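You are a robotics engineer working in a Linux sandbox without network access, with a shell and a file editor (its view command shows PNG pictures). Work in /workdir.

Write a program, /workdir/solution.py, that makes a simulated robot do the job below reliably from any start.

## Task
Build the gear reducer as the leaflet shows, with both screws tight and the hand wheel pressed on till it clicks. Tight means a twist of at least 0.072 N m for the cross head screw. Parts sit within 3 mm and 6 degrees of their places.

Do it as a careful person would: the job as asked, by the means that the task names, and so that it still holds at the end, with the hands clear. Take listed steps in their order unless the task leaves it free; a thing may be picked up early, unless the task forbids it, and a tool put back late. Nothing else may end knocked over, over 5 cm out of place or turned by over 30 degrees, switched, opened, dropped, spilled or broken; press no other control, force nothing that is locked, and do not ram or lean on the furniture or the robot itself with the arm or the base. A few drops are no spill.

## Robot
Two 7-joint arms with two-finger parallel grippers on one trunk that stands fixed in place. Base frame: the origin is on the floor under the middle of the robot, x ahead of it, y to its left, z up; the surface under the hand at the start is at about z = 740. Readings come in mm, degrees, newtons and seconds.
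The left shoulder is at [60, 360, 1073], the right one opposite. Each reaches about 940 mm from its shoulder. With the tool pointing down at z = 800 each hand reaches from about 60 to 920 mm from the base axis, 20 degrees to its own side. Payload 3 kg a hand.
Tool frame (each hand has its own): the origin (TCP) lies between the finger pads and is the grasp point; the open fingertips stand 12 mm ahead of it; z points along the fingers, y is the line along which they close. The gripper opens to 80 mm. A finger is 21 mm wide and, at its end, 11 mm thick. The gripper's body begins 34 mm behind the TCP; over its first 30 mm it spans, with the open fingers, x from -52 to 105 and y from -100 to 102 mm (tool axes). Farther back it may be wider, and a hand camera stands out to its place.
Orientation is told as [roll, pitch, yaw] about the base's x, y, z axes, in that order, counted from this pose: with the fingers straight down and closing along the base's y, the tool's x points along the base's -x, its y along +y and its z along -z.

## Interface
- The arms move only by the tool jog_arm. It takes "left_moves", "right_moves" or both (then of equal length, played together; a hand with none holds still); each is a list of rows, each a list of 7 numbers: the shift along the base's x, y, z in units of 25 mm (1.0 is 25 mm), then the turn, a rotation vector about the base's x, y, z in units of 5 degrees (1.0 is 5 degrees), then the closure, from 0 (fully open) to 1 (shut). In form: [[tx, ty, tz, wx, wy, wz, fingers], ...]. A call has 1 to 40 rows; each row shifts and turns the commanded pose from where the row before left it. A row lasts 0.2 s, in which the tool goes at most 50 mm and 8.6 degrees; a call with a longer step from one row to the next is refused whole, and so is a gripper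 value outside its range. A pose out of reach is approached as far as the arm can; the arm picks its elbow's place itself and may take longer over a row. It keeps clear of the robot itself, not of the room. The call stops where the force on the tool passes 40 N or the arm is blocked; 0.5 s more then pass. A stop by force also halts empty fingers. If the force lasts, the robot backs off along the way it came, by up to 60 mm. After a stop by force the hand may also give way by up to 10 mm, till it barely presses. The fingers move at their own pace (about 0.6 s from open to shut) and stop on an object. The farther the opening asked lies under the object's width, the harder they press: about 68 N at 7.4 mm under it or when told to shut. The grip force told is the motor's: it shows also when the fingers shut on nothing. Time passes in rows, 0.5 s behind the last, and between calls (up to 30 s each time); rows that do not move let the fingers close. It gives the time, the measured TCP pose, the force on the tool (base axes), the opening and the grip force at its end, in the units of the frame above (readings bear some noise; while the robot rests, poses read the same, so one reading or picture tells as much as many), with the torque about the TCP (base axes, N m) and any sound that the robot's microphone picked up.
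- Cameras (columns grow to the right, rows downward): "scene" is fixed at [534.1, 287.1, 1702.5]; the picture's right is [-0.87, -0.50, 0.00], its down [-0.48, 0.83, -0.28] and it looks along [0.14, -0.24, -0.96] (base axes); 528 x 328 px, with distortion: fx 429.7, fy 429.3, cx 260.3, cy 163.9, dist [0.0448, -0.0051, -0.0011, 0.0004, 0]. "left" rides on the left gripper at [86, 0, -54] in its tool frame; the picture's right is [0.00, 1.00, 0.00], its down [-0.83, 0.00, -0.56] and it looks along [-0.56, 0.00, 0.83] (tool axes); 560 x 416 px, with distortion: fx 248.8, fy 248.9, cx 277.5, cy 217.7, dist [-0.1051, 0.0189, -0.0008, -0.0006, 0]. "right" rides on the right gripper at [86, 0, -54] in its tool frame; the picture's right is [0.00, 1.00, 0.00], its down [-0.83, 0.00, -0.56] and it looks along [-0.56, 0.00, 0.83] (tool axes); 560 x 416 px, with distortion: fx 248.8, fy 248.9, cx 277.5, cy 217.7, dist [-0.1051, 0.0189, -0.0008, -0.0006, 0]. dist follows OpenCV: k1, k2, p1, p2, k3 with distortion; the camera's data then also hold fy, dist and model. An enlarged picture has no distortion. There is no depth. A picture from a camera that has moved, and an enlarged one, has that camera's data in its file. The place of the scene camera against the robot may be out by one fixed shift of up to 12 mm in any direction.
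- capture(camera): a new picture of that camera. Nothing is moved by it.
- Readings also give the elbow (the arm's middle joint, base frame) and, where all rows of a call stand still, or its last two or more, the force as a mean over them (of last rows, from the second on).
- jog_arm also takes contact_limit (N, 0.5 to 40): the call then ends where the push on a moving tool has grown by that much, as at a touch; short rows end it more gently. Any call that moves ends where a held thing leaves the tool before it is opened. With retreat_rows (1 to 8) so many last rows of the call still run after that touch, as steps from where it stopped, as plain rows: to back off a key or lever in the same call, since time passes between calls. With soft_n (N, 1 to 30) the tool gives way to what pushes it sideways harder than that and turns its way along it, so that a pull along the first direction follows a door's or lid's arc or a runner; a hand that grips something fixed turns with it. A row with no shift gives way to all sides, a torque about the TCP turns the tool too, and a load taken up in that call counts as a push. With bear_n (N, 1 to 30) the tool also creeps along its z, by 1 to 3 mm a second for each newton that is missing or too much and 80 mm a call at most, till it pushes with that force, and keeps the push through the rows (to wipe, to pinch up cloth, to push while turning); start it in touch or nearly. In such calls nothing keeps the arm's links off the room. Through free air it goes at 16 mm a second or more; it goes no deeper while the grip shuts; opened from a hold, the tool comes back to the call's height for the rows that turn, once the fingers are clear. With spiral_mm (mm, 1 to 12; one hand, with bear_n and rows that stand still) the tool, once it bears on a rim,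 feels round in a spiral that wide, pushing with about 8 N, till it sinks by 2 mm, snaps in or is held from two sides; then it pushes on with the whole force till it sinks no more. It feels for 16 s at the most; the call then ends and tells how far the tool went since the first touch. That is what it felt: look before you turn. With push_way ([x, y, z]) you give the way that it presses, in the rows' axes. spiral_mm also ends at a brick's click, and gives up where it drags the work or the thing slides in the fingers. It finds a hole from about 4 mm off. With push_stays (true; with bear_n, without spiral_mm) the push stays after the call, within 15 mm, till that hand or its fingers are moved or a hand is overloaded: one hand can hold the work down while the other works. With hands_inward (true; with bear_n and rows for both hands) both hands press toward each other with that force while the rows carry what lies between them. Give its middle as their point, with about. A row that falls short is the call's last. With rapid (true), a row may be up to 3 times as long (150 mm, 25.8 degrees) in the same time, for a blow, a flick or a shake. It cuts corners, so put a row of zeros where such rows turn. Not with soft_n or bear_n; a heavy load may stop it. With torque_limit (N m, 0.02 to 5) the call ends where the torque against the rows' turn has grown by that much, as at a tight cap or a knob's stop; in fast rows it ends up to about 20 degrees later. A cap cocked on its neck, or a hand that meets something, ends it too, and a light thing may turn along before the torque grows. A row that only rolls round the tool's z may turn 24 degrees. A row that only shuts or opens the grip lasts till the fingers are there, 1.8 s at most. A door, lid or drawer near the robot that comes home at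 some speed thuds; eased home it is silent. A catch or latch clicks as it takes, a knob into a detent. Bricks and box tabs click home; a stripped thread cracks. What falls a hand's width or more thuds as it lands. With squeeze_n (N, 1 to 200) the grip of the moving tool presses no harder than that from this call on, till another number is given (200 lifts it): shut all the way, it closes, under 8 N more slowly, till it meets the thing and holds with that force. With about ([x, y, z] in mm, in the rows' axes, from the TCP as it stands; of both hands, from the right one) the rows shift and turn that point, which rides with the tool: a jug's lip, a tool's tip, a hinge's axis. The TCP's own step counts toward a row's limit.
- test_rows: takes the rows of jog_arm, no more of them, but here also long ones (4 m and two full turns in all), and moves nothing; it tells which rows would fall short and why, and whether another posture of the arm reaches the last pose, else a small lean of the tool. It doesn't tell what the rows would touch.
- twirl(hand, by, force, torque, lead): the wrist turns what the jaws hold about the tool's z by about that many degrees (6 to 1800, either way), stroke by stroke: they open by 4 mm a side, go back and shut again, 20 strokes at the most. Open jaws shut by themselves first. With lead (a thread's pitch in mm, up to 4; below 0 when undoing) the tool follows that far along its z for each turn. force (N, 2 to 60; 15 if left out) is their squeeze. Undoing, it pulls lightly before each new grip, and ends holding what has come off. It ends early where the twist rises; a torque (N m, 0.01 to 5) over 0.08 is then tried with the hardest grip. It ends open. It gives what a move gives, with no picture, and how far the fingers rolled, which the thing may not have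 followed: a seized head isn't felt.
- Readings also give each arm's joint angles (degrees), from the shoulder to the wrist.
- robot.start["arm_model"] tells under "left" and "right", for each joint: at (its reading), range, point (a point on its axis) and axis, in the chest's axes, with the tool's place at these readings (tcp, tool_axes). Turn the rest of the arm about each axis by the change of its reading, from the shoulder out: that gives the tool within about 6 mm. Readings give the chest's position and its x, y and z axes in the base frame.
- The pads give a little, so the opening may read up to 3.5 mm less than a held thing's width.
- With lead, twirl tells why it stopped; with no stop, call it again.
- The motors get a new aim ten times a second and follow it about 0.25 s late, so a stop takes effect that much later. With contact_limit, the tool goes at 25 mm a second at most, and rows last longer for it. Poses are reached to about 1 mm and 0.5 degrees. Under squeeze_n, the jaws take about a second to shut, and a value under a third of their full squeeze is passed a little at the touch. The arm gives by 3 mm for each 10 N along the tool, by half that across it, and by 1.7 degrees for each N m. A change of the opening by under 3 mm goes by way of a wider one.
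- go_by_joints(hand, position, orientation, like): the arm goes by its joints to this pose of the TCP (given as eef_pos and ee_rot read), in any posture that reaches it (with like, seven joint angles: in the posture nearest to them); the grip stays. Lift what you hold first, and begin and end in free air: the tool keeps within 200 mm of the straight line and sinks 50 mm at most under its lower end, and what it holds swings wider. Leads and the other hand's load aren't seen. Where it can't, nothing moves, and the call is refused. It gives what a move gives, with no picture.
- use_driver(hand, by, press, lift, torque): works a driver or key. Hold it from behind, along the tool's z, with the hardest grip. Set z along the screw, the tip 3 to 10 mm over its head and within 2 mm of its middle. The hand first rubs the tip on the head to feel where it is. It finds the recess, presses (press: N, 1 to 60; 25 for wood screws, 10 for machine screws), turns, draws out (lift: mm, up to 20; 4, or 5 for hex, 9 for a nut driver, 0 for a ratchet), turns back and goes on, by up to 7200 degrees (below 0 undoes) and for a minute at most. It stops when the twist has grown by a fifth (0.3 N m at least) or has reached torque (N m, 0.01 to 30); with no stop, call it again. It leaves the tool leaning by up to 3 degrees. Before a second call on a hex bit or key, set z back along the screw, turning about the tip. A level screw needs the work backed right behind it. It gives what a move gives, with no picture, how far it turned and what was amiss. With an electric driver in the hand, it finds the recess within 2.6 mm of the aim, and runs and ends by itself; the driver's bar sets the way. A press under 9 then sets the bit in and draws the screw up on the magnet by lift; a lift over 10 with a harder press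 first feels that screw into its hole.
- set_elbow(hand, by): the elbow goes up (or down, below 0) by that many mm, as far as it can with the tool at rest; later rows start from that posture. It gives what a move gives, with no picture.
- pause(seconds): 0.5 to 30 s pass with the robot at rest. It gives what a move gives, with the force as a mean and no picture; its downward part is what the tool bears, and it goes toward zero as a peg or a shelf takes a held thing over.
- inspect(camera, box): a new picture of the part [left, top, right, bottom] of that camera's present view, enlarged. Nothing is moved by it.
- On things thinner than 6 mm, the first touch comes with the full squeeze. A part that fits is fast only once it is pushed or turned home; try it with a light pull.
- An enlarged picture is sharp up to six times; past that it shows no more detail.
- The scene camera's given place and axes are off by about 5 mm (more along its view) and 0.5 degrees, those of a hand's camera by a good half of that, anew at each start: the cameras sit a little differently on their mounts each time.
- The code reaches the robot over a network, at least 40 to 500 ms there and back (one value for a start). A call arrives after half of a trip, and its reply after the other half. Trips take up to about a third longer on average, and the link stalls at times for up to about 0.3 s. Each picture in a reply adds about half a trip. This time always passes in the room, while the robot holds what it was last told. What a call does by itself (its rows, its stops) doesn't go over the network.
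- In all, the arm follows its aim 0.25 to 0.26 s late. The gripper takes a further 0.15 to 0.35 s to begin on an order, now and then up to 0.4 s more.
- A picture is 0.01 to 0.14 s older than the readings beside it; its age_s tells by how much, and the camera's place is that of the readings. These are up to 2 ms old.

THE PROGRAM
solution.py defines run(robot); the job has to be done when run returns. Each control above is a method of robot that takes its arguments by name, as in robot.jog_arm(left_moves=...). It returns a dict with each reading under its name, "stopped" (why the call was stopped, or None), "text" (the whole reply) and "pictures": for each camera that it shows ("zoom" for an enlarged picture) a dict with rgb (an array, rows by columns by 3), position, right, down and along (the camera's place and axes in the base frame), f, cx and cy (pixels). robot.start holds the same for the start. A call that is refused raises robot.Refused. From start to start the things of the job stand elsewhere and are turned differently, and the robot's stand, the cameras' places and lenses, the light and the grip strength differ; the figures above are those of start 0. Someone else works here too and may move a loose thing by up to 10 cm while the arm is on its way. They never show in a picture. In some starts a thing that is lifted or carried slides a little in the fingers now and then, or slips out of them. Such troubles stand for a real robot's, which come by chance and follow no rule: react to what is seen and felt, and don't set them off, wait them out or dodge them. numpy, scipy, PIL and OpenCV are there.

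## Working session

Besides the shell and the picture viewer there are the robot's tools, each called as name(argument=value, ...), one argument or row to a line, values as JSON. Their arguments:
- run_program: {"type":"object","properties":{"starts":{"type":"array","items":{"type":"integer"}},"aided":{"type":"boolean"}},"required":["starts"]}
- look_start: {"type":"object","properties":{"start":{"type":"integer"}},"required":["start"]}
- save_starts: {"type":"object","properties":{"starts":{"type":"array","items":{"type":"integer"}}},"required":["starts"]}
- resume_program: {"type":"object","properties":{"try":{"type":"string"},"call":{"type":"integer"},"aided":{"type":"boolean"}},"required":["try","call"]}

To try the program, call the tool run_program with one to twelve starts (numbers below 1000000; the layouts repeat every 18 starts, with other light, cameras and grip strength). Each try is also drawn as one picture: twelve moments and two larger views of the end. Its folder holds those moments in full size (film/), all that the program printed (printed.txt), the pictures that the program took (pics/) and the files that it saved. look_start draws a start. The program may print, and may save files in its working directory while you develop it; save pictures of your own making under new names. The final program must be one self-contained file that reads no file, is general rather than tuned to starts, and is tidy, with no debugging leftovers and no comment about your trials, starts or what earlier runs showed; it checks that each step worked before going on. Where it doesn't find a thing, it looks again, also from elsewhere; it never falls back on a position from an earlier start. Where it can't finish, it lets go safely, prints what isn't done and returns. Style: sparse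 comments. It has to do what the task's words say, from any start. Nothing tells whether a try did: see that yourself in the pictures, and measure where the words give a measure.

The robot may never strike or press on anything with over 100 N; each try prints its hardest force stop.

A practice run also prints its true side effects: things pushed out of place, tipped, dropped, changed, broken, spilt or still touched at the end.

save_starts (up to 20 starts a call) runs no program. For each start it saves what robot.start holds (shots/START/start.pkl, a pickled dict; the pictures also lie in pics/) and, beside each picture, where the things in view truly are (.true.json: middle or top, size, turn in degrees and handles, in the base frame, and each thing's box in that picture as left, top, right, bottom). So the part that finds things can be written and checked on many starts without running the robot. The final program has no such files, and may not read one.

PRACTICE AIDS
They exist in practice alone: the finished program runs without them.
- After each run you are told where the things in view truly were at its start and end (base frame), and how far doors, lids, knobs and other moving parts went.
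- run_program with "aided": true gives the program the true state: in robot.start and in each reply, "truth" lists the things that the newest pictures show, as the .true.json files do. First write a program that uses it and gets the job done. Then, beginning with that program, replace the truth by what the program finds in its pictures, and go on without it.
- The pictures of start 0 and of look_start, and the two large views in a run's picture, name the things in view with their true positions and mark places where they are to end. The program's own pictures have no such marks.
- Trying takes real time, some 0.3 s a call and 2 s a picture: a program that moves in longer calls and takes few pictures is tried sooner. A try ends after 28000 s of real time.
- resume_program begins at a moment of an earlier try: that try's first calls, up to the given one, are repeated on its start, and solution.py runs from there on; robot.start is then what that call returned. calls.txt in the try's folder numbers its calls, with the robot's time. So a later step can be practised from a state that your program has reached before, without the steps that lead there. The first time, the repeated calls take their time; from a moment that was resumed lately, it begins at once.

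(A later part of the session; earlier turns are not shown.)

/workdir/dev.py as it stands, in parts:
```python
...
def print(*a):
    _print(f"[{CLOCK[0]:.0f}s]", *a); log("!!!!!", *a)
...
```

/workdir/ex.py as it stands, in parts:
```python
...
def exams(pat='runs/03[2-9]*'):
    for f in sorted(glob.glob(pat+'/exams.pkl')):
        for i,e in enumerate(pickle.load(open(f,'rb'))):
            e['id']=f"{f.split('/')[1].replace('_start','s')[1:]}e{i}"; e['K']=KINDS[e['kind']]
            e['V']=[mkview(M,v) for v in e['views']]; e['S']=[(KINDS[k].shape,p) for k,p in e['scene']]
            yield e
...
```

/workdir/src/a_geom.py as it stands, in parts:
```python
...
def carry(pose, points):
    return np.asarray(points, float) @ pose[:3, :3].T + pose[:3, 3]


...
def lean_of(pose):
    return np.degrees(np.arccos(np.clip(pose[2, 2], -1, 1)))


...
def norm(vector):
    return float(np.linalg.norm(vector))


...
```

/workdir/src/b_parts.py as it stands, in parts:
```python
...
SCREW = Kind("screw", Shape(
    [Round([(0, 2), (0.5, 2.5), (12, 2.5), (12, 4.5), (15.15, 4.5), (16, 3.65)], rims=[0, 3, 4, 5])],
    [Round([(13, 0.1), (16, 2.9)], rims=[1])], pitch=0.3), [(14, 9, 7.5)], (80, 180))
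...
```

```bash
cd /workdir && grep -v "^   <jog\|^      at\|examine\|stroke\| bear " runs/037_start312/log.txt | cut -c1-200 | sed -n 12,140p; echo; grep -v "^   <jog\|^      at\|examine\|stroke\| bear " runs/037_start314/log.txt | cut -c1-200 | awk -F'[[s]' '{print}' | sed -n '/148s/,/349s/p'
```

```text
[14s #17] n009 identify bush 0.63 0.90 [759.36 220.9  740.75] -0.01
[14s #18] n010 identify bush 0.63 0.89 [695.81 245.05 740.35] 0.22
[14s #19] n011 identify spacer 0.57 0.83 [ 582.84 -147.82  737.78] 0.07
[40s #25] n012 identify double gear 0.48 0.85 [651.35 311.47 739.99] 80.64
[40s #25]  ===== fitting the bridge
[52s #28] n013 locate bridge 0.91 [-0.01 -1.04 -0.63 -0.12  0.1   0.07]
[54s #29]  pick bridge right 56.75 [ 6.69 -4.39  0.  ] 24.02 [-0.  0.  4.] 4.00 0.00
[59s #32]  gripped 25.20 [-0.6  0.6  0.4] -0.09
[64s #35] n014 in hand bridge 0.91 [-1.33 -0.08 -0.09 -0.42 -0.03 -0.13]
[64s #36] n015 base 0.80 [ 0.13 -0.39 -1.28 -0.05  0.13  0.06]
!!!!! Trying again: the bridge slipped out of the fingers.
[80s #41]  suspect bridge 0.57 1.00 0.78 0.77 [602.82  19.99 744.  ]
[80s #41]  suspect bridge 3.16 0.49 0.00 0.99 [978.19 -20.88 744.  ]
[86s #45]  made out bridge [(2.9, 0.63, 37), (2.86, 0.63, 143), (1.81, 0.4, 143), (1.73, 0.38, 37)]
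      truth [([603.0, 22.0, 751.0], -96.0, 36)]
[86s #45]  draw out bridge right [609.38  20.89 774.12] 60.00 [ 0. -0.  0.] 0 [-20.    34.64   0.  ]
[124s #48] n018 locate bridge 0.96 [1.83 0.93 0.22 0.57 0.42 0.46]
[131s #51]  drawn [593.1  56.7 759.6] 0.00 [ 0.1 -0.7  4.6]
[144s #56]  suspect bridge 0.47 0.96 0.77 1.00 [595.6   21.91 744.  ]
[144s #56]  suspect bridge 3.05 0.57 0.00 1.00 [976.34  -6.21 744.  ]
[149s #60]  made out bridge [(3.14, 0.69, 1), (3.06, 0.68, 178), (1.51, 0.33, 46), (1.42, 0.34, 3)]
      truth [([599.0, 24.0, 744.0], -96.0, 0)]
[149s #60]  draw out bridge left [605.16  71.44 760.  ] -0.00 [ 0. -0.  0.] 0 [-20.    34.64   0.  ]
[176s #62] n021 locate bridge 0.91 [-1.25 -0.83  0.88 -0.12 -0.09  0.23]
[183s #65]  drawn [583.77 105.15 760.3 ] 0.10 [-0.7 -1.   2.9]
[189s #69]  suspect bridge 0.90 1.29 0.61 1.00 [591.03  39.95 744.  ]
[189s #69]  suspect bridge 2.90 0.67 0.00 1.00 [974.77  -6.4  744.  ]
[195s #73]  made out bridge [(3.2, 0.7, 0), (2.16, 0.47, 1), (1.79, 0.42, 152), (1.75, 0.4, 28)]
      truth [([589.0, 45.0, 744.0], -95.0, 0)]
[195s #73]  draw out bridge right [588.84  45.73 760.  ] 75.00 [ 0. -0.  0.] 0 [-10.35 -38.64   0.  ]
[233s #76] n024 locate bridge 0.88 [-0.95 -1.1   0.65 -0.15 -0.04  0.23]
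[240s #79]  drawn [577.63   6.06 759.9 ] 0.00 [1.  1.1 3.1]
[253s #84]  suspect bridge 0.62 1.14 0.68 1.00 [577.03   7.37 744.  ]
[253s #84]  suspect bridge 2.69 1.18 0.00 0.99 [983.16  -5.13 744.  ]
[258s #88]  made out bridge [(3.05, 0.67, 1), (2.96, 0.66, 178), (1.68, 0.39, 3), (1.51, 0.33, 66)]
      truth [([579.0, 8.0, 744.0], -95.0, 0)]
[284s #90] n027 locate bridge 0.87 [-0.47  0.74 -0.22  0.52 -0.08  0.3 ]
[286s #91]  pick bridge left -95.54 [ 0. -0.  0.] 169.51 [0. 0. 9.] 4.00 0.00
[293s #95]  gripped 25.10 [-1.5  0.9  2.4] 0.50
[296s #98] n028 in hand bridge 0.93 [-0.37 -0.07 -0.86  0.11  0.56 -0.24]
[296s #99] n029 base 0.77 [ 0.23 -0.13  0.51 -0.04 -0.12 -0.32]
[307s #104] n030 in hand bridge 0.94 [-0.07  0.    0.04 -0.08  0.06  0.06]
[307s #104]  landed [ 1.06 -0.21  2.08  0.47  0.82  0.38]
[311s #107] n031 base 0.88 [-0.01 -0.58  1.06 -0.09 -0.06  0.08]
[311s #107] n032 lift bridge 0.93 0.00 [ 0.12  0.38  0.7   0.14 -0.07 -0.11]
      truth reducer base [644.0, 17.0, 769.0] foot/top [740.0, 799.0] yaw -96.0 tilt 0
      truth bearing bridge [644.0, 17.0, 803.0] foot/top [799.0, 807.0] yaw -96.0 tilt 0
[311s #107]  ===== placing one screw
[316s #109] n033 locate screw 0.85 [-2.04 -3.66 -0.19  0.07 -0.1   0.  ]
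[319s #110]  pick screw left -132.71 [ 0. -0.  0.] 12.28 [0.  0.  7.5] 14.00 0.00
[324s #113]  gripped 7.50 [0.1 0.4 0. ] -0.02
[330s #116] n034 in hand screw 0.92 [ 1.11  0.07  0.14  0.28 -0.63 -0.  ]
[330s #117] n035 base 0.93 [ 0.04  0.58 -0.71  0.11  0.08 -0.01]
!!!!! Trying again: the screw slipped out of the fingers.
[342s #121]  suspect screw 1.95 1.16 0.05 1.00 [603.57 -45.37 742.25]
[342s #121]  suspect screw 1.95 0.82 0.00 1.00 [608.53   2.69 742.25]
[342s #121]  suspect screw 2.04 0.70 0.00 1.00 [611.95  35.71 742.25]
[342s #121]  suspect screw 2.32 0.48 0.02 1.00 [616.29  71.98 742.25]
[342s #121]  suspect screw 3.00 0.21 0.11 1.00 [619.95 105.05 742.25]
[342s #121]  suspect screw 2.81 0.18 1.00 0.00 [688.16  98.56 742.25]
[348s #125]  loose screw [(0.27, array([650.,  97., 815.]), 0), (0.14, array([655.,  95., 810.]), 80)]
[348s #125]  made out screw [(2.1, 0.66, 5), (1.25, 0.36, 169), (1.07, 0.35, 49)]
      truth [([652.0, 97.0, 806.0], -121.0, 0)]
[376s #129]  loose screw [(0.19, array([656.,  97., 810.]), 80), (0.17, array([648.,  97., 815.]), 0)]
[376s #129]  made out screw [(1.31, 0.42, 13), (1.11, 0.41, 30), (0.73, 0.3, 35)]
      truth [([652.0, 97.0, 806.0], -121.0, 0)]
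[386s #133]  loose screw [(0.17, array([649.,  97., 815.]), 0), (0.17, array([653., 101., 810.]), 80)]
[386s #133]  made out screw [(1.43, 0.41, 154), (1.19, 0.34, 177)]
      truth [([652.0, 97.0, 806.0], -121.0, 0)]
[396s #137]  loose screw [(0.23, array([656.,  96., 810.]), 80), (0.21, array([656.,  96., 810.]), 80)]
[396s #137]  made out screw [(1.12, 0.42, 34), (1.0, 0.38, 44)]
      truth [([652.0, 97.0, 806.0], -121.0, 0)]
[408s #141]  loose screw [(0.02, array([628., -53., 761.]), 0), (0.02, array([628., -55., 757.]), 80)]
[408s #141]  made out screw []
      truth []
[432s #145]  loose screw [(-0.0, array([633., -11., 757.]), 80), (-0.01, array([637.,  28., 757.]), 80)]
[432s #145]  made out screw []
      truth []
[453s #149]  loose screw [(0.16, array([640.,  56., 810.]), 80), (0.16, array([640.,  57., 810.]), 80)]
[453s #149]  made out screw [(1.08, 0.4, 152)]
      truth []
[476s #153]  loose screw [(-0.07, array([649.,  20., 810.]), 80), (-0.07, array([647.,  18., 810.]), 80)]
[476s #153]  made out screw [(1.2, 0.34, 149)]
      truth []
[486s #156]  suspect screw 2.18 0.73 0.00 1.00 [603.99 -44.   742.25]
[486s #156]  suspect screw 1.94 0.83 0.00 1.00 [609.22   4.12 742.25]
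[486s #156]  suspect screw 1.90 0.78 0.00 1.00 [613.48  46.63 742.25]
[486s #156]  suspect screw 2.55 0.26 1.00 0.00 [620.04  21.8  742.25]
[486s #156]  suspect screw 3.12 0.08 0.70 1.00 [620.98 105.4  742.25]
[486s #156]  suspect screw 3.18 5.74 0.97 0.00 [642.33 -57.39 742.25]
[486s #156]  suspect screw 2.91 6.28 0.97 0.00 [656.56  86.76 742.25]
[486s #156]  suspect screw 1.70 0.65 0.94 0.00 [655.88  23.92 742.25]
[486s #156]  suspect screw 2.54 1.20 0.13 1.00 [ 911.88 -242.28  742.25]
[486s #156]  suspect screw 2.10 1.05 0.27 1.00 [1034.63  138.28  742.25]
[492s #160]  loose screw [(0.11, array([639.,  52., 810.]), 80), (0.09, array([640.,  57., 810.]), 80)]
[492s #160]  made out screw []
      truth []
[518s #164]  loose screw [(0.15, array([642.,  73., 810.]), 80), (0.15, array([643.,  74., 810.]), 80)]
[518s #164]  made out screw []
      truth [([652.0, 97.0, 806.0], -121.0, 0)]
[539s #168]  loose screw [(-0.01, array([680.,   4., 744.]), 80), (-0.01, array([679.,  -8., 744.]), 80)]
[539s #168]  made out screw [(1.17, 0.32, 19)]
      truth []
[566s #172]  loose screw [(-0.03, array([641., -28., 758.]), 80), (-0.03, array([641., -28., 758.]), 80)]
[566s #172]  made out screw [(0.92, 0.28, 6)]
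      truth []
[577s #176]  loose screw [(0.05, array([672., -71., 744.]), 80), (0.03, array([672., -71., 744.]), 80)]
[577s #176]  made out screw []
      truth []
[601s #178]  suspect screw 3.00 0.15 1.00 0.00 [632.29  55.62 742.25]
[601s #178]  suspect screw 3.15 0.15 1.00 0.00 [643.38  -3.39 742.25]
[601s #178]  suspect screw 2.75 0.20 1.00 0.00 [649.01  46.29 742.25]
[610s #181]  suspect screw 2.11 0.44 1.00 0.00 [627.19 -18.87 742.25]
[610s #181]  suspect screw 3.11 0.15 1.00 0.00 [630.28  11.82 742.25]
[610s #181]  suspect screw 2.91 0.17 1.00 0.00 [652.07  34.02 742.25]
[610s #181]  suspect screw 3.06 5.86 0.98 0.00 [670.    -7.15 742.25]
[610s #181]  suspect screw 2.76 0.20 0.96 0.00 [663.59 128.75 742.25]
[610s #181]  suspect screw 2.79 0.59 0.00 1.00 [ 754.33 -190.78  742.25]
[610s #181]  suspect screw 2.83 0.62 0.00 0.97 [ 793.94 -198.22  742.25]
[623s #186]  loose screw [(0.2, array([823., 220., 760.]), 80), (0.2, array([825., 219., 760.]), 80)]
[623s #186]  made out screw [(0.71, 0.31, 141)]
      truth [([827.0, 224.0, 757.0], -113.0, 0)]
[640s #190]  loose screw [(0.16, array([826., 220., 760.]), 80), (0.14, array([823., 221., 760.]), 80)]
[640s #190]  made out screw []
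      truth [([827.0, 224.0, 757.0], -113.0, 0)]
[649s #194]  loose screw [(-0.0, array([859., 297., 760.]), 80), (-0.0, array([857., 298., 760.]), 80)]
[649s #194]  made out screw []
      truth [([827.0, 224.0, 757.0], -113.0, 0)]
[670s #198]  loose screw [(0.1, array([878., 336., 764.]), 180), (0.09, array([879., 337., 760.]), 80)]
```

```bash
cd /workdir && cat ex.py | head -40; grep -v "^   <jog\|^      at\|stroke\| bear " runs/037_start312/log.txt | cut -c1-200 | grep -n "examine" | head -16;  grep -v "^   <jog\|^      at\|examine\|stroke\| bear \|suspect" runs/037_start312/log.txt | cut -c1-200 | sed -n '/\[670s/,$p' | head -60
```

```text
from sv import *
import solution as M
from solution import *
import time
M.note=lambda *a,**k:0
KINDS={k.name:k for k in vars(M).values() if isinstance(k,Kind)}
def exams(pat='runs/03[2-9]*'):
    for f in sorted(glob.glob(pat+'/exams.pkl')):
        for i,e in enumerate(pickle.load(open(f,'rb'))):
            e['id']=f"{f.split('/')[1].replace('_start','s')[1:]}e{i}"; e['K']=KINDS[e['kind']]
            e['V']=[mkview(M,v) for v in e['views']]; e['S']=[(KINDS[k].shape,p) for k,p in e['scene']]
            yield e
def draw(e,pose,txt='',scale=0.6):
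    ims=[]
    for v in e['V']:
        im=v.rgb.copy()
        if pose is not None:
            p,_=outline(v,e['K'].shape,pose,e['S'])
            for u,w in v.project(carry(pose,p)): cv2.circle(im,(int(u*16),int(w*16)),12,(255,0,255),-1,cv2.LINE_AA,4)
        ims.append(im)
    im=cv2.resize(np.hstack(ims),None,fx=scale,fy=scale,interpolation=cv2.INTER_AREA)
    cv2.putText(im,e['id']+' '+txt,(3,14),0,0.45,(255,255,0),1); return im
if __name__=='__main__':
    ims=[draw(e,e['found'],e['kind'],0.66) for e in exams() if e['id'] in sys.argv[1:]]
    save('a.png',grid(ims,2))
26:[86s #45] n016 examine 0 bridge 0.63 [601.96  21.68 751.44] 37.02
27:[86s #45] n017 examine 0 bridge 0.63 [601.96  21.68 751.44] 37.02
35:[149s #60] n019 examine 1 bridge 0.69 [599.93  24.96 743.82] 1.02
36:[149s #60] n020 examine 1 bridge 0.69 [599.93  24.96 743.82] 1.02
44:[195s #73] n022 examine 2 bridge 0.70 [588.32  44.38 744.74] 0.16
45:[195s #73] n023 examine 2 bridge 0.70 [588.32  44.38 744.74] 0.16
53:[258s #88] n025 examine 3 bridge 0.67 [578.43   8.19 741.66] 1.31
54:[258s #88] n026 examine 3 bridge 0.67 [578.43   8.19 741.66] 1.31
82:[348s #125] n036 examine 4 screw 0.66 [650.93  95.87 808.39] 4.99
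83:[348s #125] n037 examine 4 screw 0.66 [650.93  95.87 808.39] 4.99
87:[376s #129] n038 examine 5 screw 0.42 [652.46  95.22 806.52] 13.26
88:[376s #129] n039 examine 5 screw 0.42 [652.46  95.22 806.52] 13.26
92:[386s #133] n040 examine 6 screw 0.41 [650.91  98.1  816.08] 153.67
93:[386s #133] n041 examine 6 screw 0.41 [650.91  98.1  816.08] 153.67
97:[396s #137] n042 examine 7 screw 0.42 [654.69  97.03 807.5 ] 34.45
98:[396s #137] n043 examine 7 screw 0.42 [654.69  97.03 807.5 ] 34.45
[670s #198]  loose screw [(0.1, array([878., 336., 764.]), 180), (0.09, array([879., 337., 760.]), 80)]
[670s #198]  made out screw [(0.71, 0.35, 13)]
      truth []
[691s #202]  loose screw [(-0.09, array([884., 335., 764.]), 0), (-0.1, array([884., 336., 764.]), 180)]
[691s #202]  made out screw []
      truth []
[700s #206]  loose screw [(0.14, array([893., 375., 764.]), 0), (0.13, array([895., 375., 764.]), 180)]
[700s #206]  made out screw [(0.57, 0.3, 162)]
      truth []
[719s #210]  loose screw []
[719s #210]  made out screw []
      truth []
[747s #221]  loose screw [(0.04, array([842., 260., 764.]), 180), (0.03, array([845., 261., 760.]), 80)]
[747s #221]  made out screw [(0.85, 0.34, 166)]
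      truth [([827.0, 224.0, 757.0], -113.0, 0)]
[764s #225]  loose screw [(0.04, array([826., 220., 760.]), 80), (0.03, array([824., 221., 760.]), 80)]
[764s #225]  made out screw [(0.7, 0.3, 177)]
      truth [([827.0, 224.0, 757.0], -113.0, 0)]
[779s #230]  loose screw [(0.03, array([ 766., -197.,  744.]), 80), (0.03, array([ 766., -197.,  744.]), 80)]
[779s #230]  made out screw [(1.51, 0.42, 17), (1.5, 0.43, 165), (1.2, 0.34, 161), (1.09, 0.3, 47)]
      truth []
[797s #234]  loose screw [(-0.17, array([ 745., -216.,  744.]), 80), (-0.17, array([ 745., -217.,  744.]), 80)]
[797s #234]  made out screw []
      truth []
[804s #238]  loose screw [(-0.06, array([ 727., -201.,  744.]), 80), (-0.08, array([ 727., -202.,  744.]), 80)]
[804s #238]  made out screw [(1.11, 0.32, 171), (1.03, 0.29, 159)]
      truth []
[812s #242]  loose screw [(0.04, array([ 726., -201.,  744.]), 80), (-0.0, array([ 726., -203.,  744.]), 80)]
[812s #242]  made out screw [(1.24, 0.35, 147)]
      truth []
[838s #252]  loose screw [(0.16, array([651.,  97., 815.]), 0), (0.13, array([656.,  97., 810.]), 80)]
[838s #252]  made out screw [(2.3, 0.7, 4), (1.22, 0.46, 34), (1.08, 0.4, 27)]
      truth [([652.0, 97.0, 806.0], -121.0, 0)]
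[859s #256]  loose screw [(0.19, array([652., 101., 810.]), 80), (0.16, array([652., 101., 810.]), 80)]
[859s #256]  made out screw [(2.35, 0.77, 4), (0.94, 0.36, 29)]
      truth [([652.0, 97.0, 806.0], -121.0, 0)]
[859s #256]  ===== tightening the other screw
[867s #258] n092 locate screw 0.92 [ 0.51 -1.8   0.51 -0.08  0.13 -0.01]
[868s #259]  pick screw left 17.28 [-0.  0.  0.] 20.47 [0.  0.  7.5] 14.00 0.00
[874s #262]  gripped 7.40 [-0.4 -0.9  0. ] 0.01
!!!!! Trying again: the screw slipped out of the fingers.
[900s #272]  loose screw [(0.2, array([639., -60., 810.]), 80), (0.19, array([636., -58., 810.]), 80)]
[900s #272]  made out screw [(1.95, 0.66, 7), (1.31, 0.38, 163), (1.28, 0.37, 141), (1.06, 0.42, 36)]
      truth [([636.0, -62.0, 806.0], -135.0, 0)]
[920s #276]  loose screw [(0.3, array([640., -61., 810.]), 80), (0.27, array([640., -62., 810.]), 80)]
[920s #276]  made out screw [(1.13, 0.37, 3), (0.85, 0.39, 28)]
      truth [([636.0, -62.0, 806.0], -135.0, 0)]
[929s #280]  loose screw [(0.31, array([637., -58., 810.]), 80), (0.31, array([640., -61., 810.]), 80)]
[929s #280]  made out screw [(1.51, 0.43, 175), (0.93, 0.34, 160)]
      truth [([636.0, -62.0, 806.0], -135.0, 0)]
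[937s #284]  loose screw [(0.41, array([641., -61., 810.]), 80), (0.38, array([638., -58., 810.]), 80)]
[937s #284]  made out screw [(1.41, 0.4, 148)]
      truth [([636.0, -62.0, 806.0], -135.0, 0)]
[954s #289]  loose screw [(0.16, array([641.,  73., 810.]), 80), (0.15, array([642.,  73., 810.]), 80)]
[954s #289]  made out screw []
      truth [([652.0, 97.0, 806.0], -121.0, 0)]
[975s #293]  loose screw [(0.19, array([640.,  55., 810.]), 80), (0.18, array([640.,  56., 810.]), 80)]
[975s #293]  made out screw []
      truth [([652.0, 97.0, 806.0], -121.0, 0)]
[1003s #298]  loose screw [(0.22, array([639., -60., 810.]), 80), (0.2, array([636., -58., 810.]), 80)]
```

```bash
cd /workdir && grep -v "^   <jog\|^      at\|stroke\| bear " runs/037_start314/log.txt | cut -c1-200 | sed -n '/placing one/,/tightening/p' | head -80
```

```text
[127s #59]  ===== placing one screw
[137s #62] n022 locate screw 0.90 [ 0.27 -0.25  0.31 -0.11 -0.02 -0.  ]
[138s #63]  pick screw left 74.33 [-0. -0.  0.] 34.48 [0.  0.  7.5] 14.00 0.00
[143s #66]  gripped 7.60 [0.2 0.  0.1] -0.04
!!!!! Trying again: the screw slipped out of the fingers.
[153s #71]  suspect screw 2.21 0.80 0.00 1.00 [618.65 238.69 742.25]
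[153s #71]  suspect screw 2.38 0.70 0.00 1.00 [625.91 317.7  742.25]
[153s #71]  suspect screw 2.53 0.37 0.97 0.00 [632.69 127.5  742.25]
[153s #71]  suspect screw 2.45 0.43 0.98 0.00 [636.29  81.65 742.25]
[153s #71]  suspect screw 2.60 0.34 0.99 0.00 [637.37 119.56 742.25]
[153s #71]  suspect screw 2.69 3.52 0.99 0.00 [668.39 130.32 742.25]
[153s #71]  suspect screw 3.12 0.20 1.00 0.00 [674.22  54.24 742.25]
[153s #71]  suspect screw 2.89 0.24 1.00 0.00 [675.48  88.86 742.25]
[158s #75]  loose screw [(0.33, array([815., 215., 760.]), 80), (0.33, array([817., 217., 760.]), 80)]
[158s #75]  made out screw [(1.29, 0.37, 156), (1.17, 0.44, 10), (1.16, 0.36, 171), (1.04, 0.41, 22)]
[158s #75] n023 examine 1 screw 0.33 [815.35 215.01 759.74] 80.00
[158s #75] n024 examine 1 screw 0.33 [815.35 215.01 759.74] 80.00
      truth [([812.0, 218.0, 757.0], -92.0, 0), ([807.0, 175.0, 757.0], -96.0, 0)]
[178s #79]  loose screw [(0.42, array([813., 215., 760.]), 80), (0.42, array([817., 220., 760.]), 80)]
[178s #79]  made out screw []
[178s #79] n025 examine 2 screw 0.42 [812.85 215.01 759.74] 80.00
[178s #79] n026 examine 2 screw 0.42 [812.85 215.01 759.74] 80.00
      truth [([812.0, 218.0, 757.0], -92.0, 0), ([807.0, 175.0, 757.0], -96.0, 0)]
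[186s #83]  loose screw [(0.46, array([818., 218., 760.]), 80), (0.45, array([815., 214., 760.]), 80)]
[186s #83]  made out screw [(1.31, 0.38, 147)]
[186s #83] n027 examine 3 screw 0.46 [817.95 217.98 759.74] 80.00
[186s #83] n028 examine 3 screw 0.46 [817.95 217.98 759.74] 80.00
      truth [([812.0, 218.0, 757.0], -92.0, 0), ([807.0, 175.0, 757.0], -96.0, 0)]
[200s #85]  glinting 0.31
[200s #85] n029 locate screw 0.33 [-5.16  3.41  0.15  1.89 -0.87 -0.36]
!!!!! Trying again: the screw is not where it was.
[208s #88]  suspect screw 2.60 0.55 0.00 1.00 [618.06 238.63 742.25]
[208s #88]  suspect screw 3.01 0.38 0.00 1.00 [626.45 319.71 742.25]
[208s #88]  suspect screw 2.26 0.74 0.00 1.00 [652.03 152.99 742.25]
[208s #88]  suspect screw 2.87 0.31 0.94 0.00 [635.02  71.51 742.25]
[208s #88]  suspect screw 3.09 0.22 1.00 0.00 [634.9   96.38 742.25]
[208s #88]  suspect screw 2.57 3.02 1.00 0.00 [666.13 129.34 742.25]
[208s #88]  suspect screw 2.97 0.24 1.00 0.00 [673.04  61.34 742.25]
[208s #88]  suspect screw 2.78 0.28 1.00 0.00 [673.97  88.49 742.25]
[208s #88]  suspect screw 3.11 4.98 0.30 0.97 [977.98 155.32 742.25]
[213s #92]  loose screw [(0.38, array([812., 215., 764.]), 0), (0.38, array([817., 217., 760.]), 80)]
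[213s #92]  made out screw [(1.27, 0.37, 168), (1.12, 0.45, 20), (1.06, 0.38, 24), (1.02, 0.29, 143)]
[213s #92] n030 examine 4 screw 0.38 [812.15 215.18 764.  ] 0.00
[213s #92] n031 examine 4 screw 0.38 [812.15 215.18 764.  ] 0.00
      truth [([812.0, 218.0, 757.0], -92.0, 0), ([807.0, 175.0, 757.0], -96.0, 0)]
[246s #96]  loose screw [(0.47, array([818., 220., 760.]), 80), (0.44, array([818., 220., 760.]), 80)]
[246s #96]  made out screw [(1.18, 0.34, 14)]
[246s #96] n032 examine 5 screw 0.47 [817.65 220.18 759.74] 80.00
[246s #96] n033 examine 5 screw 0.47 [817.65 220.18 759.74] 80.00
      truth [([812.0, 218.0, 757.0], -92.0, 0), ([807.0, 175.0, 757.0], -96.0, 0)]
[260s #98]  glinting 0.29
[260s #98] n034 locate screw 0.32 [-6.31  1.18  0.38  3.14  0.62 -0.48]
!!!!! Trying again: the screw is not where it was.
[267s #101]  suspect screw 2.70 0.49 0.00 1.00 [618.6  241.7  742.25]
[267s #101]  suspect screw 2.22 1.30 0.00 1.00 [647.33 153.54 742.25]
[267s #101]  suspect screw 2.83 0.45 0.00 1.00 [627.1  323.77 742.25]
[267s #101]  suspect screw 3.08 0.21 1.00 0.00 [630.28 130.12 742.25]
[267s #101]  suspect screw 2.74 0.32 1.00 0.00 [634.44  74.53 742.25]
[267s #101]  suspect screw 2.73 3.54 0.98 0.00 [668.25 129.1  742.25]
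[267s #101]  suspect screw 3.19 0.20 0.97 0.00 [672.32  57.43 742.25]
[267s #101]  suspect screw 2.95 0.25 0.98 0.00 [673.31  80.39 742.25]
[272s #105]  loose screw [(0.2, array([816., 217., 760.]), 80), (0.19, array([816., 216., 760.]), 80)]
[272s #105]  made out screw [(2.02, 0.62, 7), (1.27, 0.36, 154), (1.09, 0.34, 156), (0.96, 0.35, 32)]
[272s #105] n035 examine 6 screw 0.62 [811.56 218.47 755.19] 6.64
[272s #105] n036 examine 6 screw 0.62 [811.56 218.47 755.19] 6.64
      truth [([812.0, 218.0, 757.0], -92.0, 0), ([807.0, 175.0, 757.0], -96.0, 0)]
[301s #109]  loose screw [(0.46, array([813., 215., 760.]), 80), (0.41, array([812., 217., 760.]), 80)]
[301s #109]  made out screw [(2.14, 0.66, 1)]
[301s #109] n037 examine 7 screw 0.66 [813.02 217.47 756.72] 1.18
[301s #109] n038 examine 7 screw 0.66 [813.02 217.47 756.72] 1.18
      truth [([812.0, 218.0, 757.0], -92.0, 0), ([807.0, 175.0, 757.0], -96.0, 0)]
[310s #111]  glinting 0
[310s #111] n039 locate screw 0.88 [-2.13  2.22 -0.03 -0.1   0.14  0.01]
[311s #112]  pick screw left 80.17 [-0.  0.  0.] 36.35 [0.  0.  7.5] 14.00 0.00
[316s #115]  gripped 7.50 [ 0.  -0.8  0.1] 0.16
[322s #118] n040 in hand screw 0.92 [-0.12  0.03 -1.15  0.07 -0.69 -0.  ]
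[322s #119] n041 base 0.77 [ 1.08 -0.35 -0.75 -0.07  0.29 -0.3 ]
[328s #123] n042 in hand screw 0.92 [ 0.45  0.02 -0.3  -0.13  0.55  0.  ]
[328s #123]  landed [-2.02 -1.42  1.14 -0.38  0.1   0.05]
[332s #126] n043 base 0.67 [-0.69  0.36  1.6  -0.96 -0.04 -0.29]
```

```bash
cd /workdir && python3 ex.py 37s312e4 37s312e5 37s314e1 37s314e2 36s309e1 36s309e2 && ls pics/a.png; python3 - <<'E'
from ex import *
for e in exams('runs/03[2-9]*'):
    if e['K'] is SCREW and e['truth']: print(e['id'], e['point'].round(), 'close' if e['hunches'] is None else 'wide', [(t['centre'],t['tilt']) for t in e['truth'] if norm(np.subtract(t['centre'],e['point'])[:2])<40], None if e['found'] is None else (carry(e['found'],SCREW.middle).round(), round(lean_of(e['found']))))
E
```

```text
pics/a.png
[0s] 32s4e12 [776. 135. 755.] wide [([774.0, 142.0, 748.0], 180)] (array([775., 142., 744.]), 174)
[0s] 32s4e13 [654. 258. 755.] wide [([661.0, 258.0, 756.0], 180)] (array([662., 260., 755.]), 180)
[0s] 32s4e14 [668. 259. 755.] wide [([661.0, 258.0, 756.0], 180)] (array([661., 258., 759.]), 179)
[0s] 32s4e15 [657. 265. 755.] wide [([661.0, 258.0, 756.0], 180)] (array([659., 257., 754.]), 180)
[0s] 32s6e14 [655.  90. 755.] wide [([653.0, 96.0, 806.0], 0)] (array([655.,  96., 803.]), 4)
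[0s] 32s6e15 [690. -39. 755.] wide [([688.0, -38.0, 743.0], 78)] None
[0s] 34s206e0 [666. 395. 755.] wide [([662.0, 395.0, 748.0], 0)] None
[0s] 34s206e1 [648. 135. 755.] wide [([647.0, 133.0, 806.0], 0)] None
[0s] 34s206e2 [646.  81. 755.] wide [] None
[0s] 34s206e11 [664. 398. 755.] wide [([662.0, 395.0, 748.0], 0)] None
[0s] 34s206e16 [648. 135. 755.] wide [([647.0, 133.0, 806.0], 0)] None
[0s] 34s206e17 [646.  81. 755.] wide [] None
[0s] 34s206e23 [674.  74. 755.] wide [] None
[0s] 34s206e25 [672. 134. 755.] wide [([647.0, 133.0, 806.0], 0)] None
[0s] 34s206e27 [666. 128. 755.] wide [([647.0, 133.0, 806.0], 0)] (array([645., 134., 808.]), 5)
[0s] 35s304e1 [788. 110. 755.] wide [([789.0, 109.0, 743.0], 78)] (array([786., 111., 746.]), 164)
[0s] 35s304e2 [786. 111. 746.] close [([789.0, 109.0, 743.0], 78)] (array([785., 111., 747.]), 153)
[0s] 35s304e3 [788. 108. 755.] wide [([789.0, 109.0, 743.0], 78)] (array([787., 112., 748.]), 170)
[0s] 35s304e4 [787. 112. 748.] close [([789.0, 109.0, 743.0], 78)] (array([787., 113., 747.]), 157)
[0s] 35s304e5 [784. 115. 752.] close [([789.0, 109.0, 743.0], 78)] (array([782., 114., 751.]), 143)
[0s] 35s304e6 [786. 111. 752.] close [([789.0, 109.0, 743.0], 78)] None
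[0s] 35s304e8 [689. 125. 755.] wide [([696.0, 123.0, 806.0], 0)] None
[0s] 35s304e9 [706.  69. 755.] wide [] None
[0s] 35s304e11 [717. 108. 755.] wide [([696.0, 123.0, 806.0], 0)] None
[0s] 35s304e17 [686.  96. 755.] wide [([696.0, 123.0, 806.0], 0)] None
[0s] 35s304e19 [789. 109. 755.] wide [([789.0, 109.0, 743.0], 78)] (array([787., 113., 745.]), 168)
[0s] 35s304e20 [787. 113. 745.] close [([789.0, 109.0, 743.0], 78)] (array([787., 113., 748.]), 165)
[0s] 35s304e21 [786. 113. 748.] close [([789.0, 109.0, 743.0], 78)] (array([786., 113., 747.]), 161)
[0s] 35s304e22 [793. 109. 740.] close [([789.0, 109.0, 743.0], 78)] None
[0s] 35s304e23 [685. 129. 755.] wide [([696.0, 123.0, 806.0], 0)] None
[0s] 35s304e25 [706.  69. 755.] wide [] None
[0s] 35s304e33 [664.  95. 755.] wide [] None
[0s] 35s304e34 [704. 136. 755.] wide [([696.0, 123.0, 806.0], 0)] None
[0s] 35s304e37 [687. 106. 755.] wide [([696.0, 123.0, 806.0], 0)] None
[0s] 35s304e38 [707. 110. 755.] wide [([696.0, 123.0, 806.0], 0)] None
[0s] 35s304e41 [788. 109. 755.] wide [([789.0, 109.0, 743.0], 78)] (array([785., 113., 750.]), 164)
[0s] 35s304e42 [785. 113. 750.] close [([789.0, 109.0, 743.0], 78)] (array([785., 113., 747.]), 149)
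[0s] 35s304e43 [791. 109. 741.] close [([789.0, 109.0, 743.0], 78)] (array([791., 109., 741.]), 79)
[0s] 35s304e44 [787. 113. 746.] close [([789.0, 109.0, 743.0], 78)] (array([787., 113., 745.]), 155)
[0s] 35s304e45 [687. 130. 755.] wide [([696.0, 123.0, 806.0], 0)] None
[0s] 35s304e48 [752.  55. 755.] wide [] None
[0s] 35s304e49 [706.  69. 755.] wide [] (array([720.,  68., 859.]), 115)
[0s] 35s304e50 [720.  68. 859.] close [] None
[0s] 35s304e52 [672.  67. 755.] wide [] None
[0s] 35s304e58 [695. 107. 755.] wide [([696.0, 123.0, 806.0], 0)] None
[0s] 35s304e59 [668.  98. 755.] wide [([696.0, 123.0, 806.0], 0)] None
[0s] 35s304e60 [790. 109. 755.] wide [([789.0, 109.0, 743.0], 78)] (array([787., 113., 746.]), 169)
[0s] 35s304e61 [787. 113. 746.] close [([789.0, 109.0, 743.0], 78)] (array([786., 113., 746.]), 160)
[0s] 35s304e62 [791. 109. 743.] close [([789.0, 109.0, 743.0], 78)] (array([790., 108., 741.]), 78)
[0s] 35s304e63 [787. 111. 755.] wide [([789.0, 109.0, 743.0], 78)] (array([792., 109., 741.]), 83)
[0s] 35s304e64 [792. 109. 741.] close [([789.0, 109.0, 743.0], 78)] (array([791., 108., 742.]), 79)
[0s] 35s304e65 [790. 109. 755.] wide [([789.0, 109.0, 743.0], 78)] (array([788., 113., 747.]), 176)
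[0s] 35s304e66 [788. 113. 747.] close [([789.0, 109.0, 743.0], 78)] (array([786., 112., 748.]), 158)
[0s] 35s304e67 [793. 109. 742.] close [([789.0, 109.0, 743.0], 78)] (array([792., 107., 741.]), 77)
[0s] 35s304e68 [788. 112. 746.] close [([789.0, 109.0, 743.0], 78)] (array([789., 113., 746.]), 157)
[0s] 35s304e69 [688. 127. 755.] wide [([696.0, 123.0, 806.0], 0)] None
[0s] 35s304e74 [751.  59. 755.] wide [] None
[0s] 35s304e75 [706.  69. 755.] wide [] (array([717.,  10., 812.]), 159)
[0s] 35s304e78 [668.  93. 755.] wide [] (array([701.,  92., 814.]), 167)
[0s] 35s304e79 [701.  92. 814.] close [([696.0, 123.0, 806.0], 0)] (array([700.,  93., 815.]), 155)
[0s] 35s304e80 [662. 117. 755.] wide [([696.0, 123.0, 806.0], 0)] (array([690., 102., 817.]), 167)
[0s] 35s304e81 [690. 102. 817.] close [([696.0, 123.0, 806.0], 0)] None
[0s] 35s304e88 [737.  74. 755.] wide [] (array([706.,  92., 811.]), 28)
[0s] 35s304e89 [706.  92. 811.] close [([696.0, 123.0, 806.0], 0)] None
[0s] 35s304e90 [705.  93. 821.] close [([696.0, 123.0, 806.0], 0)] (array([702.,  93., 814.]), 172)
[0s] 35s304e91 [693. 102. 755.] wide [([696.0, 123.0, 806.0], 0)] None
[0s] 35s304e92 [789. 109. 755.] wide [([789.0, 109.0, 743.0], 78)] (array([785., 112., 749.]), 165)
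[0s] 35s304e93 [785. 112. 749.] close [([789.0, 109.0, 743.0], 78)] (array([785., 112., 747.]), 152)
[0s] 35s304e94 [789. 109. 755.] wide [([789.0, 109.0, 743.0], 78)] (array([789., 113., 744.]), 173)
[0s] 35s304e95 [789. 113. 744.] close [([789.0, 109.0, 743.0], 78)] (array([788., 112., 745.]), 157)
[0s] 35s304e96 [787. 110. 755.] wide [([789.0, 109.0, 743.0], 78)] (array([787., 112., 747.]), 169)
[0s] 35s304e97 [787. 112. 747.] close [([789.0, 109.0, 743.0], 78)] (array([786., 112., 748.]), 158)
[0s] 35s304e98 [783. 115. 754.] close [([789.0, 109.0, 743.0], 78)] (array([783., 113., 750.]), 152)
[0s] 35s304e99 [784. 117. 744.] close [([789.0, 109.0, 743.0], 78)] None
[0s] 35s304e102 [684. 117. 755.] wide [([696.0, 123.0, 806.0], 0)] None
[0s] 35s304e103 [706.  69. 755.] wide [] None
[0s] 35s304e106 [698. 103. 755.] wide [([696.0, 123.0, 806.0], 0)] None
[0s] 35s304e111 [746.  80. 755.] wide [] (array([791., 109., 737.]), 49)
[0s] 35s304e112 [791. 109. 737.] close [([789.0, 109.0, 743.0], 78)] (array([791., 108., 739.]), 57)
[0s] 35s304e113 [692. 141. 755.] wide [([696.0, 123.0, 806.0], 0)] None
[0s] 35s304e117 [789. 109. 755.] wide [([789.0, 109.0, 743.0], 78)] (array([785., 113., 748.]), 162)
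[0s] 35s304e118 [785. 113. 748.] close [([789.0, 109.0, 743.0], 78)] (array([785., 112., 746.]), 150)
[0s] 35s304e119 [788. 109. 755.] wide [([789.0, 109.0, 743.0], 78)] (array([787., 111., 753.]), 137)
[0s] 35s304e120 [787. 111. 753.] close [([789.0, 109.0, 743.0], 78)] None
[0s] 35s304e121 [787. 112. 747.] close [([789.0, 109.0, 743.0], 78)] (array([786., 113., 747.]), 163)
[0s] 35s304e122 [793. 107. 744.] close [([789.0, 109.0, 743.0], 78)] (array([794., 106., 738.]), 75)
[0s] 35s304e123 [695. 129. 755.] wide [([696.0, 123.0, 806.0], 0)] None
[0s] 35s304e127 [706.  69. 755.] wide [] None
[0s] 35s304e129 [669.  81. 755.] wide [] (array([697.,  38., 791.]), 150)
[0s] 35s304e142 [707. 111. 755.] wide [([696.0, 123.0, 806.0], 0)] None
[0s] 35s304e143 [686. 102. 755.] wide [([696.0, 123.0, 806.0], 0)] None
[0s] 35s304e144 [789. 108. 755.] wide [([789.0, 109.0, 743.0], 78)] (array([788., 112., 744.]), 175)
[0s] 35s304e145 [788. 112. 744.] close [([789.0, 109.0, 743.0], 78)] (array([786., 113., 747.]), 158)
[0s] 35s304e146 [687. 128. 755.] wide [([696.0, 123.0, 806.0], 0)] (array([695., 121., 815.]), 162)
[0s] 35s304e147 [695. 121. 815.] close [([696.0, 123.0, 806.0], 0)] (array([694., 121., 818.]), 160)
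[0s] 35s304e149 [687. 108. 755.] wide [([696.0, 123.0, 806.0], 0)] None
[0s] 35s304e150 [706.  69. 755.] wide [] (array([714.,  31., 838.]), 114)
[0s] 35s304e162 [661. 115. 755.] wide [([696.0, 123.0, 806.0], 0)] (array([692., 100., 815.]), 153)
[0s] 35s304e163 [692. 100. 815.] close [([696.0, 123.0, 806.0], 0)] None
[0s] 35s304e164 [748.  68. 755.] wide [] (array([790., 106., 741.]), 148)
[0s] 35s304e165 [790. 106. 741.] close [([789.0, 109.0, 743.0], 78)] None
[0s] 35s304e166 [716. 135. 755.] wide [([696.0, 123.0, 806.0], 0)] (array([724., 138., 755.]), 112)
[0s] 35s304e167 [724. 138. 755.] close [([696.0, 123.0, 806.0], 0)] None
[0s] 36s307e4 [839. 226. 755.] wide [([833.0, 226.0, 748.0], 0)] (array([834., 225., 748.]), 0)
[0s] 36s307e5 [834. 225. 748.] close [([833.0, 226.0, 748.0], 0)] (array([834., 226., 748.]), 1)
[0s] 36s307e6 [883. 191. 755.] wide [([877.0, 195.0, 748.0], 0)] (array([877., 196., 748.]), 0)
[0s] 36s307e7 [877. 196. 748.] close [([877.0, 195.0, 748.0], 0)] (array([878., 195., 747.]), 2)
[0s] 36s308e1 [676. 161. 755.] wide [([678.0, 160.0, 743.0], 78)] (array([678., 157., 744.]), 80)
[0s] 36s308e2 [678. 157. 744.] close [([678.0, 160.0, 743.0], 78)] (array([678., 158., 744.]), 80)
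[0s] 36s308e3 [677. 162. 755.] wide [([678.0, 160.0, 743.0], 78)] (array([679., 160., 744.]), 80)
[0s] 36s308e4 [679. 160. 744.] close [([678.0, 160.0, 743.0], 78)] (array([679., 160., 744.]), 80)
[0s] 36s308e5 [678. 161. 755.] wide [([678.0, 160.0, 743.0], 78)] (array([678., 160., 744.]), 80)
[0s] 36s308e6 [678. 160. 744.] close [([678.0, 160.0, 743.0], 78)] (array([678., 160., 744.]), 80)
[0s] 36s308e7 [677. 160. 755.] wide [([678.0, 160.0, 743.0], 78)] (array([678., 160., 744.]), 80)
[0s] 36s308e8 [678. 160. 744.] close [([678.0, 160.0, 743.0], 78)] (array([677., 159., 744.]), 80)
[0s] 36s308e9 [676. 161. 755.] wide [([678.0, 160.0, 743.0], 78)] (array([679., 159., 744.]), 80)
[0s] 36s308e10 [679. 159. 744.] close [([678.0, 160.0, 743.0], 78)] (array([678., 160., 744.]), 80)
[0s] 36s309e1 [813. 265. 755.] wide [([813.0, 265.0, 757.0], 0)] (array([818., 265., 760.]), 80)
[0s] 36s309e2 [818. 265. 760.] close [([813.0, 265.0, 757.0], 0)] (array([818., 268., 760.]), 80)
[0s] 36s309e3 [816. 275. 755.] wide [([813.0, 265.0, 757.0], 0)] (array([813., 265., 756.]), 8)
[0s] 36s309e4 [813. 265. 756.] close [([813.0, 265.0, 757.0], 0)] (array([819., 266., 760.]), 80)
[0s] 36s309e5 [814. 266. 766.] close [([813.0, 265.0, 757.0], 0)] (array([819., 266., 760.]), 80)
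[0s] 36s309e6 [818. 266. 757.] close [([813.0, 265.0, 757.0], 0)] (array([814., 265., 757.]), 1)
[0s] 36s309e7 [703. -13. 755.] wide [([704.0, -10.0, 815.0], 0)] (array([706.,  -6., 810.]), 80)
[0s] 36s309e8 [706.  -6. 810.] close [([704.0, -10.0, 815.0], 0)] (array([706.,  -5., 810.]), 80)
[0s] 36s309e9 [708. -12. 814.] close [([704.0, -10.0, 815.0], 0)] (array([706., -10., 813.]), 2)
[0s] 36s309e10 [708.  -7. 815.] close [([704.0, -10.0, 815.0], 0)] (array([707., -15., 810.]), 80)
[0s] 36s309e11 [706. -13. 825.] close [([704.0, -10.0, 815.0], 0)] (array([704., -13., 822.]), 153)
[0s] 36s309e12 [748.  -9. 755.] wide [] None
[0s] 36s309e13 [666.  12. 755.] wide [] (array([697.,  27., 813.]), 155)
[0s] 36s309e14 [697.  27. 813.] close [([704.0, -10.0, 815.0], 0)] None
[0s] 36s309e15 [696.  22. 813.] close [([704.0, -10.0, 815.0], 0)] None
[0s] 36s309e16 [709. 155. 755.] wide [([693.0, 142.0, 806.0], 0)] None
[0s] 36s310e1 [702. 111. 755.] wide [([702.0, 111.0, 806.0], 0)] (array([703., 112., 804.]), 3)
[0s] 36s310e2 [703. 112. 804.] close [([702.0, 111.0, 806.0], 0)] (array([702., 111., 806.]), 2)
[0s] 36s310e3 [820. 195. 755.] wide [([819.0, 198.0, 743.0], 78)] (array([819., 198., 744.]), 80)
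[0s] 36s310e4 [819. 198. 744.] close [([819.0, 198.0, 743.0], 78)] (array([819., 196., 744.]), 80)
[0s] 37s306e2 [775. 283. 755.] wide [([783.0, 289.0, 764.0], 0), ([790.0, 251.0, 757.0], 0)] (array([785., 294., 760.]), 80)
[0s] 37s306e3 [785. 294. 760.] close [([783.0, 289.0, 764.0], 0)] (array([782., 289., 764.]), 0)
[0s] 37s306e4 [784. 290. 762.] close [([783.0, 289.0, 764.0], 0), ([790.0, 251.0, 757.0], 0)] (array([785., 289., 762.]), 1)
[0s] 37s306e5 [729.  93. 755.] wide [([730.0, 89.0, 743.0], 78)] (array([731.,  90., 744.]), 80)
[0s] 37s306e6 [731.  90. 744.] close [([730.0, 89.0, 743.0], 78)] (array([731.,  89., 744.]), 80)
[0s] 37s306e7 [789. 126. 755.] wide [([791.0, 124.0, 743.0], 78)] (array([790., 123., 744.]), 80)
[0s] 37s306e8 [790. 123. 744.] close [([791.0, 124.0, 743.0], 78)] (array([790., 124., 744.]), 80)
[0s] 37s308e1 [663. 154. 755.] wide [([664.0, 154.0, 743.0], 78)] (array([664., 154., 744.]), 80)
[0s] 37s308e2 [664. 154. 744.] close [] None
[0s] 37s308e10 [753. 115. 755.] wide [([754.0, 117.0, 743.0], 78)] (array([754., 118., 744.]), 80)
[0s] 37s308e11 [754. 118. 744.] close [([754.0, 117.0, 743.0], 78)] (array([755., 117., 742.]), 79)
[0s] 37s308e12 [790.  96. 755.] wide [([790.0, 97.0, 743.0], 78)] (array([789.,  96., 744.]), 80)
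[0s] 37s308e13 [789.  96. 744.] close [([790.0, 97.0, 743.0], 78)] (array([791.,  96., 742.]), 79)
[0s] 37s308e15 [782. 152. 755.] wide [([783.0, 153.0, 757.0], 0)] (array([788., 152., 760.]), 80)
[0s] 37s308e16 [788. 152. 760.] close [([783.0, 153.0, 757.0], 0)] (array([789., 153., 760.]), 80)
[0s] 37s308e17 [783. 153. 758.] close [([783.0, 153.0, 757.0], 0)] (array([782., 154., 758.]), 7)
[0s] 37s311e2 [711. 204. 755.] wide [([712.0, 204.0, 748.0], 0)] (array([711., 204., 748.]), 0)
[0s] 37s311e3 [711. 204. 748.] close [([712.0, 204.0, 748.0], 0)] (array([712., 204., 748.]), 0)
[0s] 37s311e4 [794. 172. 755.] wide [([793.0, 171.0, 743.0], 78)] (array([792., 171., 744.]), 80)
[0s] 37s311e5 [792. 171. 744.] close [([793.0, 171.0, 743.0], 78)] (array([794., 171., 744.]), 80)
[0s] 37s312e4 [652.  96. 755.] wide [([652.0, 97.0, 806.0], 0)] (array([651.,  96., 808.]), 5)
[0s] 37s312e5 [651.  96. 808.] close [([652.0, 97.0, 806.0], 0)] (array([652.,  95., 807.]), 13)
[0s] 37s312e6 [651.  96. 819.] close [([652.0, 97.0, 806.0], 0)] (array([651.,  98., 816.]), 154)
[0s] 37s312e7 [655.  94. 810.] close [([652.0, 97.0, 806.0], 0)] (array([655.,  97., 808.]), 34)
[0s] 37s312e13 [647.  44. 755.] wide [] None
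[0s] 37s312e17 [830. 231. 755.] wide [([827.0, 224.0, 757.0], 0)] (array([825., 227., 765.]), 141)
[0s] 37s312e18 [825. 227. 765.] close [([827.0, 224.0, 757.0], 0)] None
[0s] 37s312e19 [850. 281. 755.] wide [] None
[0s] 37s312e24 [874. 244. 755.] wide [] (array([827., 225., 768.]), 166)
[0s] 37s312e25 [827. 225. 768.] close [([827.0, 224.0, 757.0], 0)] (array([828., 225., 769.]), 177)
[0s] 37s312e30 [652. 117. 755.] wide [([652.0, 97.0, 806.0], 0)] (array([652.,  97., 806.]), 4)
[0s] 37s312e31 [652.  97. 806.] close [([652.0, 97.0, 806.0], 0)] (array([651.,  98., 806.]), 4)
[0s] 37s312e32 [636. -62. 755.] wide [([636.0, -62.0, 806.0], 0)] (array([635., -61., 806.]), 7)
[0s] 37s312e33 [635. -61. 806.] close [([636.0, -62.0, 806.0], 0)] (array([637., -61., 805.]), 3)
[0s] 37s312e34 [634. -60. 815.] close [([636.0, -62.0, 806.0], 0)] (array([636., -61., 816.]), 175)
[0s] 37s312e35 [633. -64. 817.] close [([636.0, -62.0, 806.0], 0)] (array([641., -61., 810.]), 80)
[0s] 37s312e36 [656. 103. 755.] wide [([652.0, 97.0, 806.0], 0)] None
[0s] 37s312e37 [613.  47. 755.] wide [] None
[0s] 37s312e38 [673. -61. 755.] wide [([636.0, -62.0, 806.0], 0)] (array([636., -62., 806.]), 2)
[0s] 37s312e39 [636. -62. 806.] close [([636.0, -62.0, 806.0], 0)] (array([636., -62., 804.]), 4)
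[0s] 37s313e1 [789. 156. 755.] wide [([785.0, 157.0, 748.0], 0)] (array([785., 157., 748.]), 0)
[0s] 37s313e2 [785. 157. 748.] close [([785.0, 157.0, 748.0], 0)] (array([785., 156., 748.]), 0)
[0s] 37s313e3 [698. -43. 755.] wide [([692.0, -48.0, 809.0], 66)] (array([693., -48., 808.]), 67)
[0s] 37s313e4 [693. -48. 808.] close [([692.0, -48.0, 809.0], 66)] (array([693., -48., 808.]), 69)
[0s] 37s314e1 [812. 219. 755.] wide [([812.0, 218.0, 757.0], 0)] (array([815., 215., 760.]), 80)
[0s] 37s314e2 [815. 215. 760.] close [([812.0, 218.0, 757.0], 0)] (array([813., 215., 760.]), 80)
[0s] 37s314e3 [810. 218. 772.] close [([812.0, 218.0, 757.0], 0)] (array([818., 218., 760.]), 80)
[0s] 37s314e4 [821. 225. 755.] wide [([812.0, 218.0, 757.0], 0)] (array([812., 215., 764.]), 0)
[0s] 37s314e5 [812. 215. 764.] close [([812.0, 218.0, 757.0], 0)] (array([818., 220., 760.]), 80)
[0s] 37s314e6 [816. 228. 755.] wide [([812.0, 218.0, 757.0], 0)] (array([812., 218., 755.]), 7)
[0s] 37s314e7 [812. 218. 755.] close [([812.0, 218.0, 757.0], 0)] (array([813., 217., 757.]), 1)
[0s] 37s314e8 [796. 159. 755.] wide [([795.0, 162.0, 764.0], 0)] (array([797., 164., 760.]), 80)
[0s] 37s314e9 [797. 164. 760.] close [([795.0, 162.0, 764.0], 0)] (array([799., 164., 760.]), 80)
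[0s] 37s314e10 [796. 161. 761.] close [([795.0, 162.0, 764.0], 0)] (array([796., 161., 762.]), 3)
```

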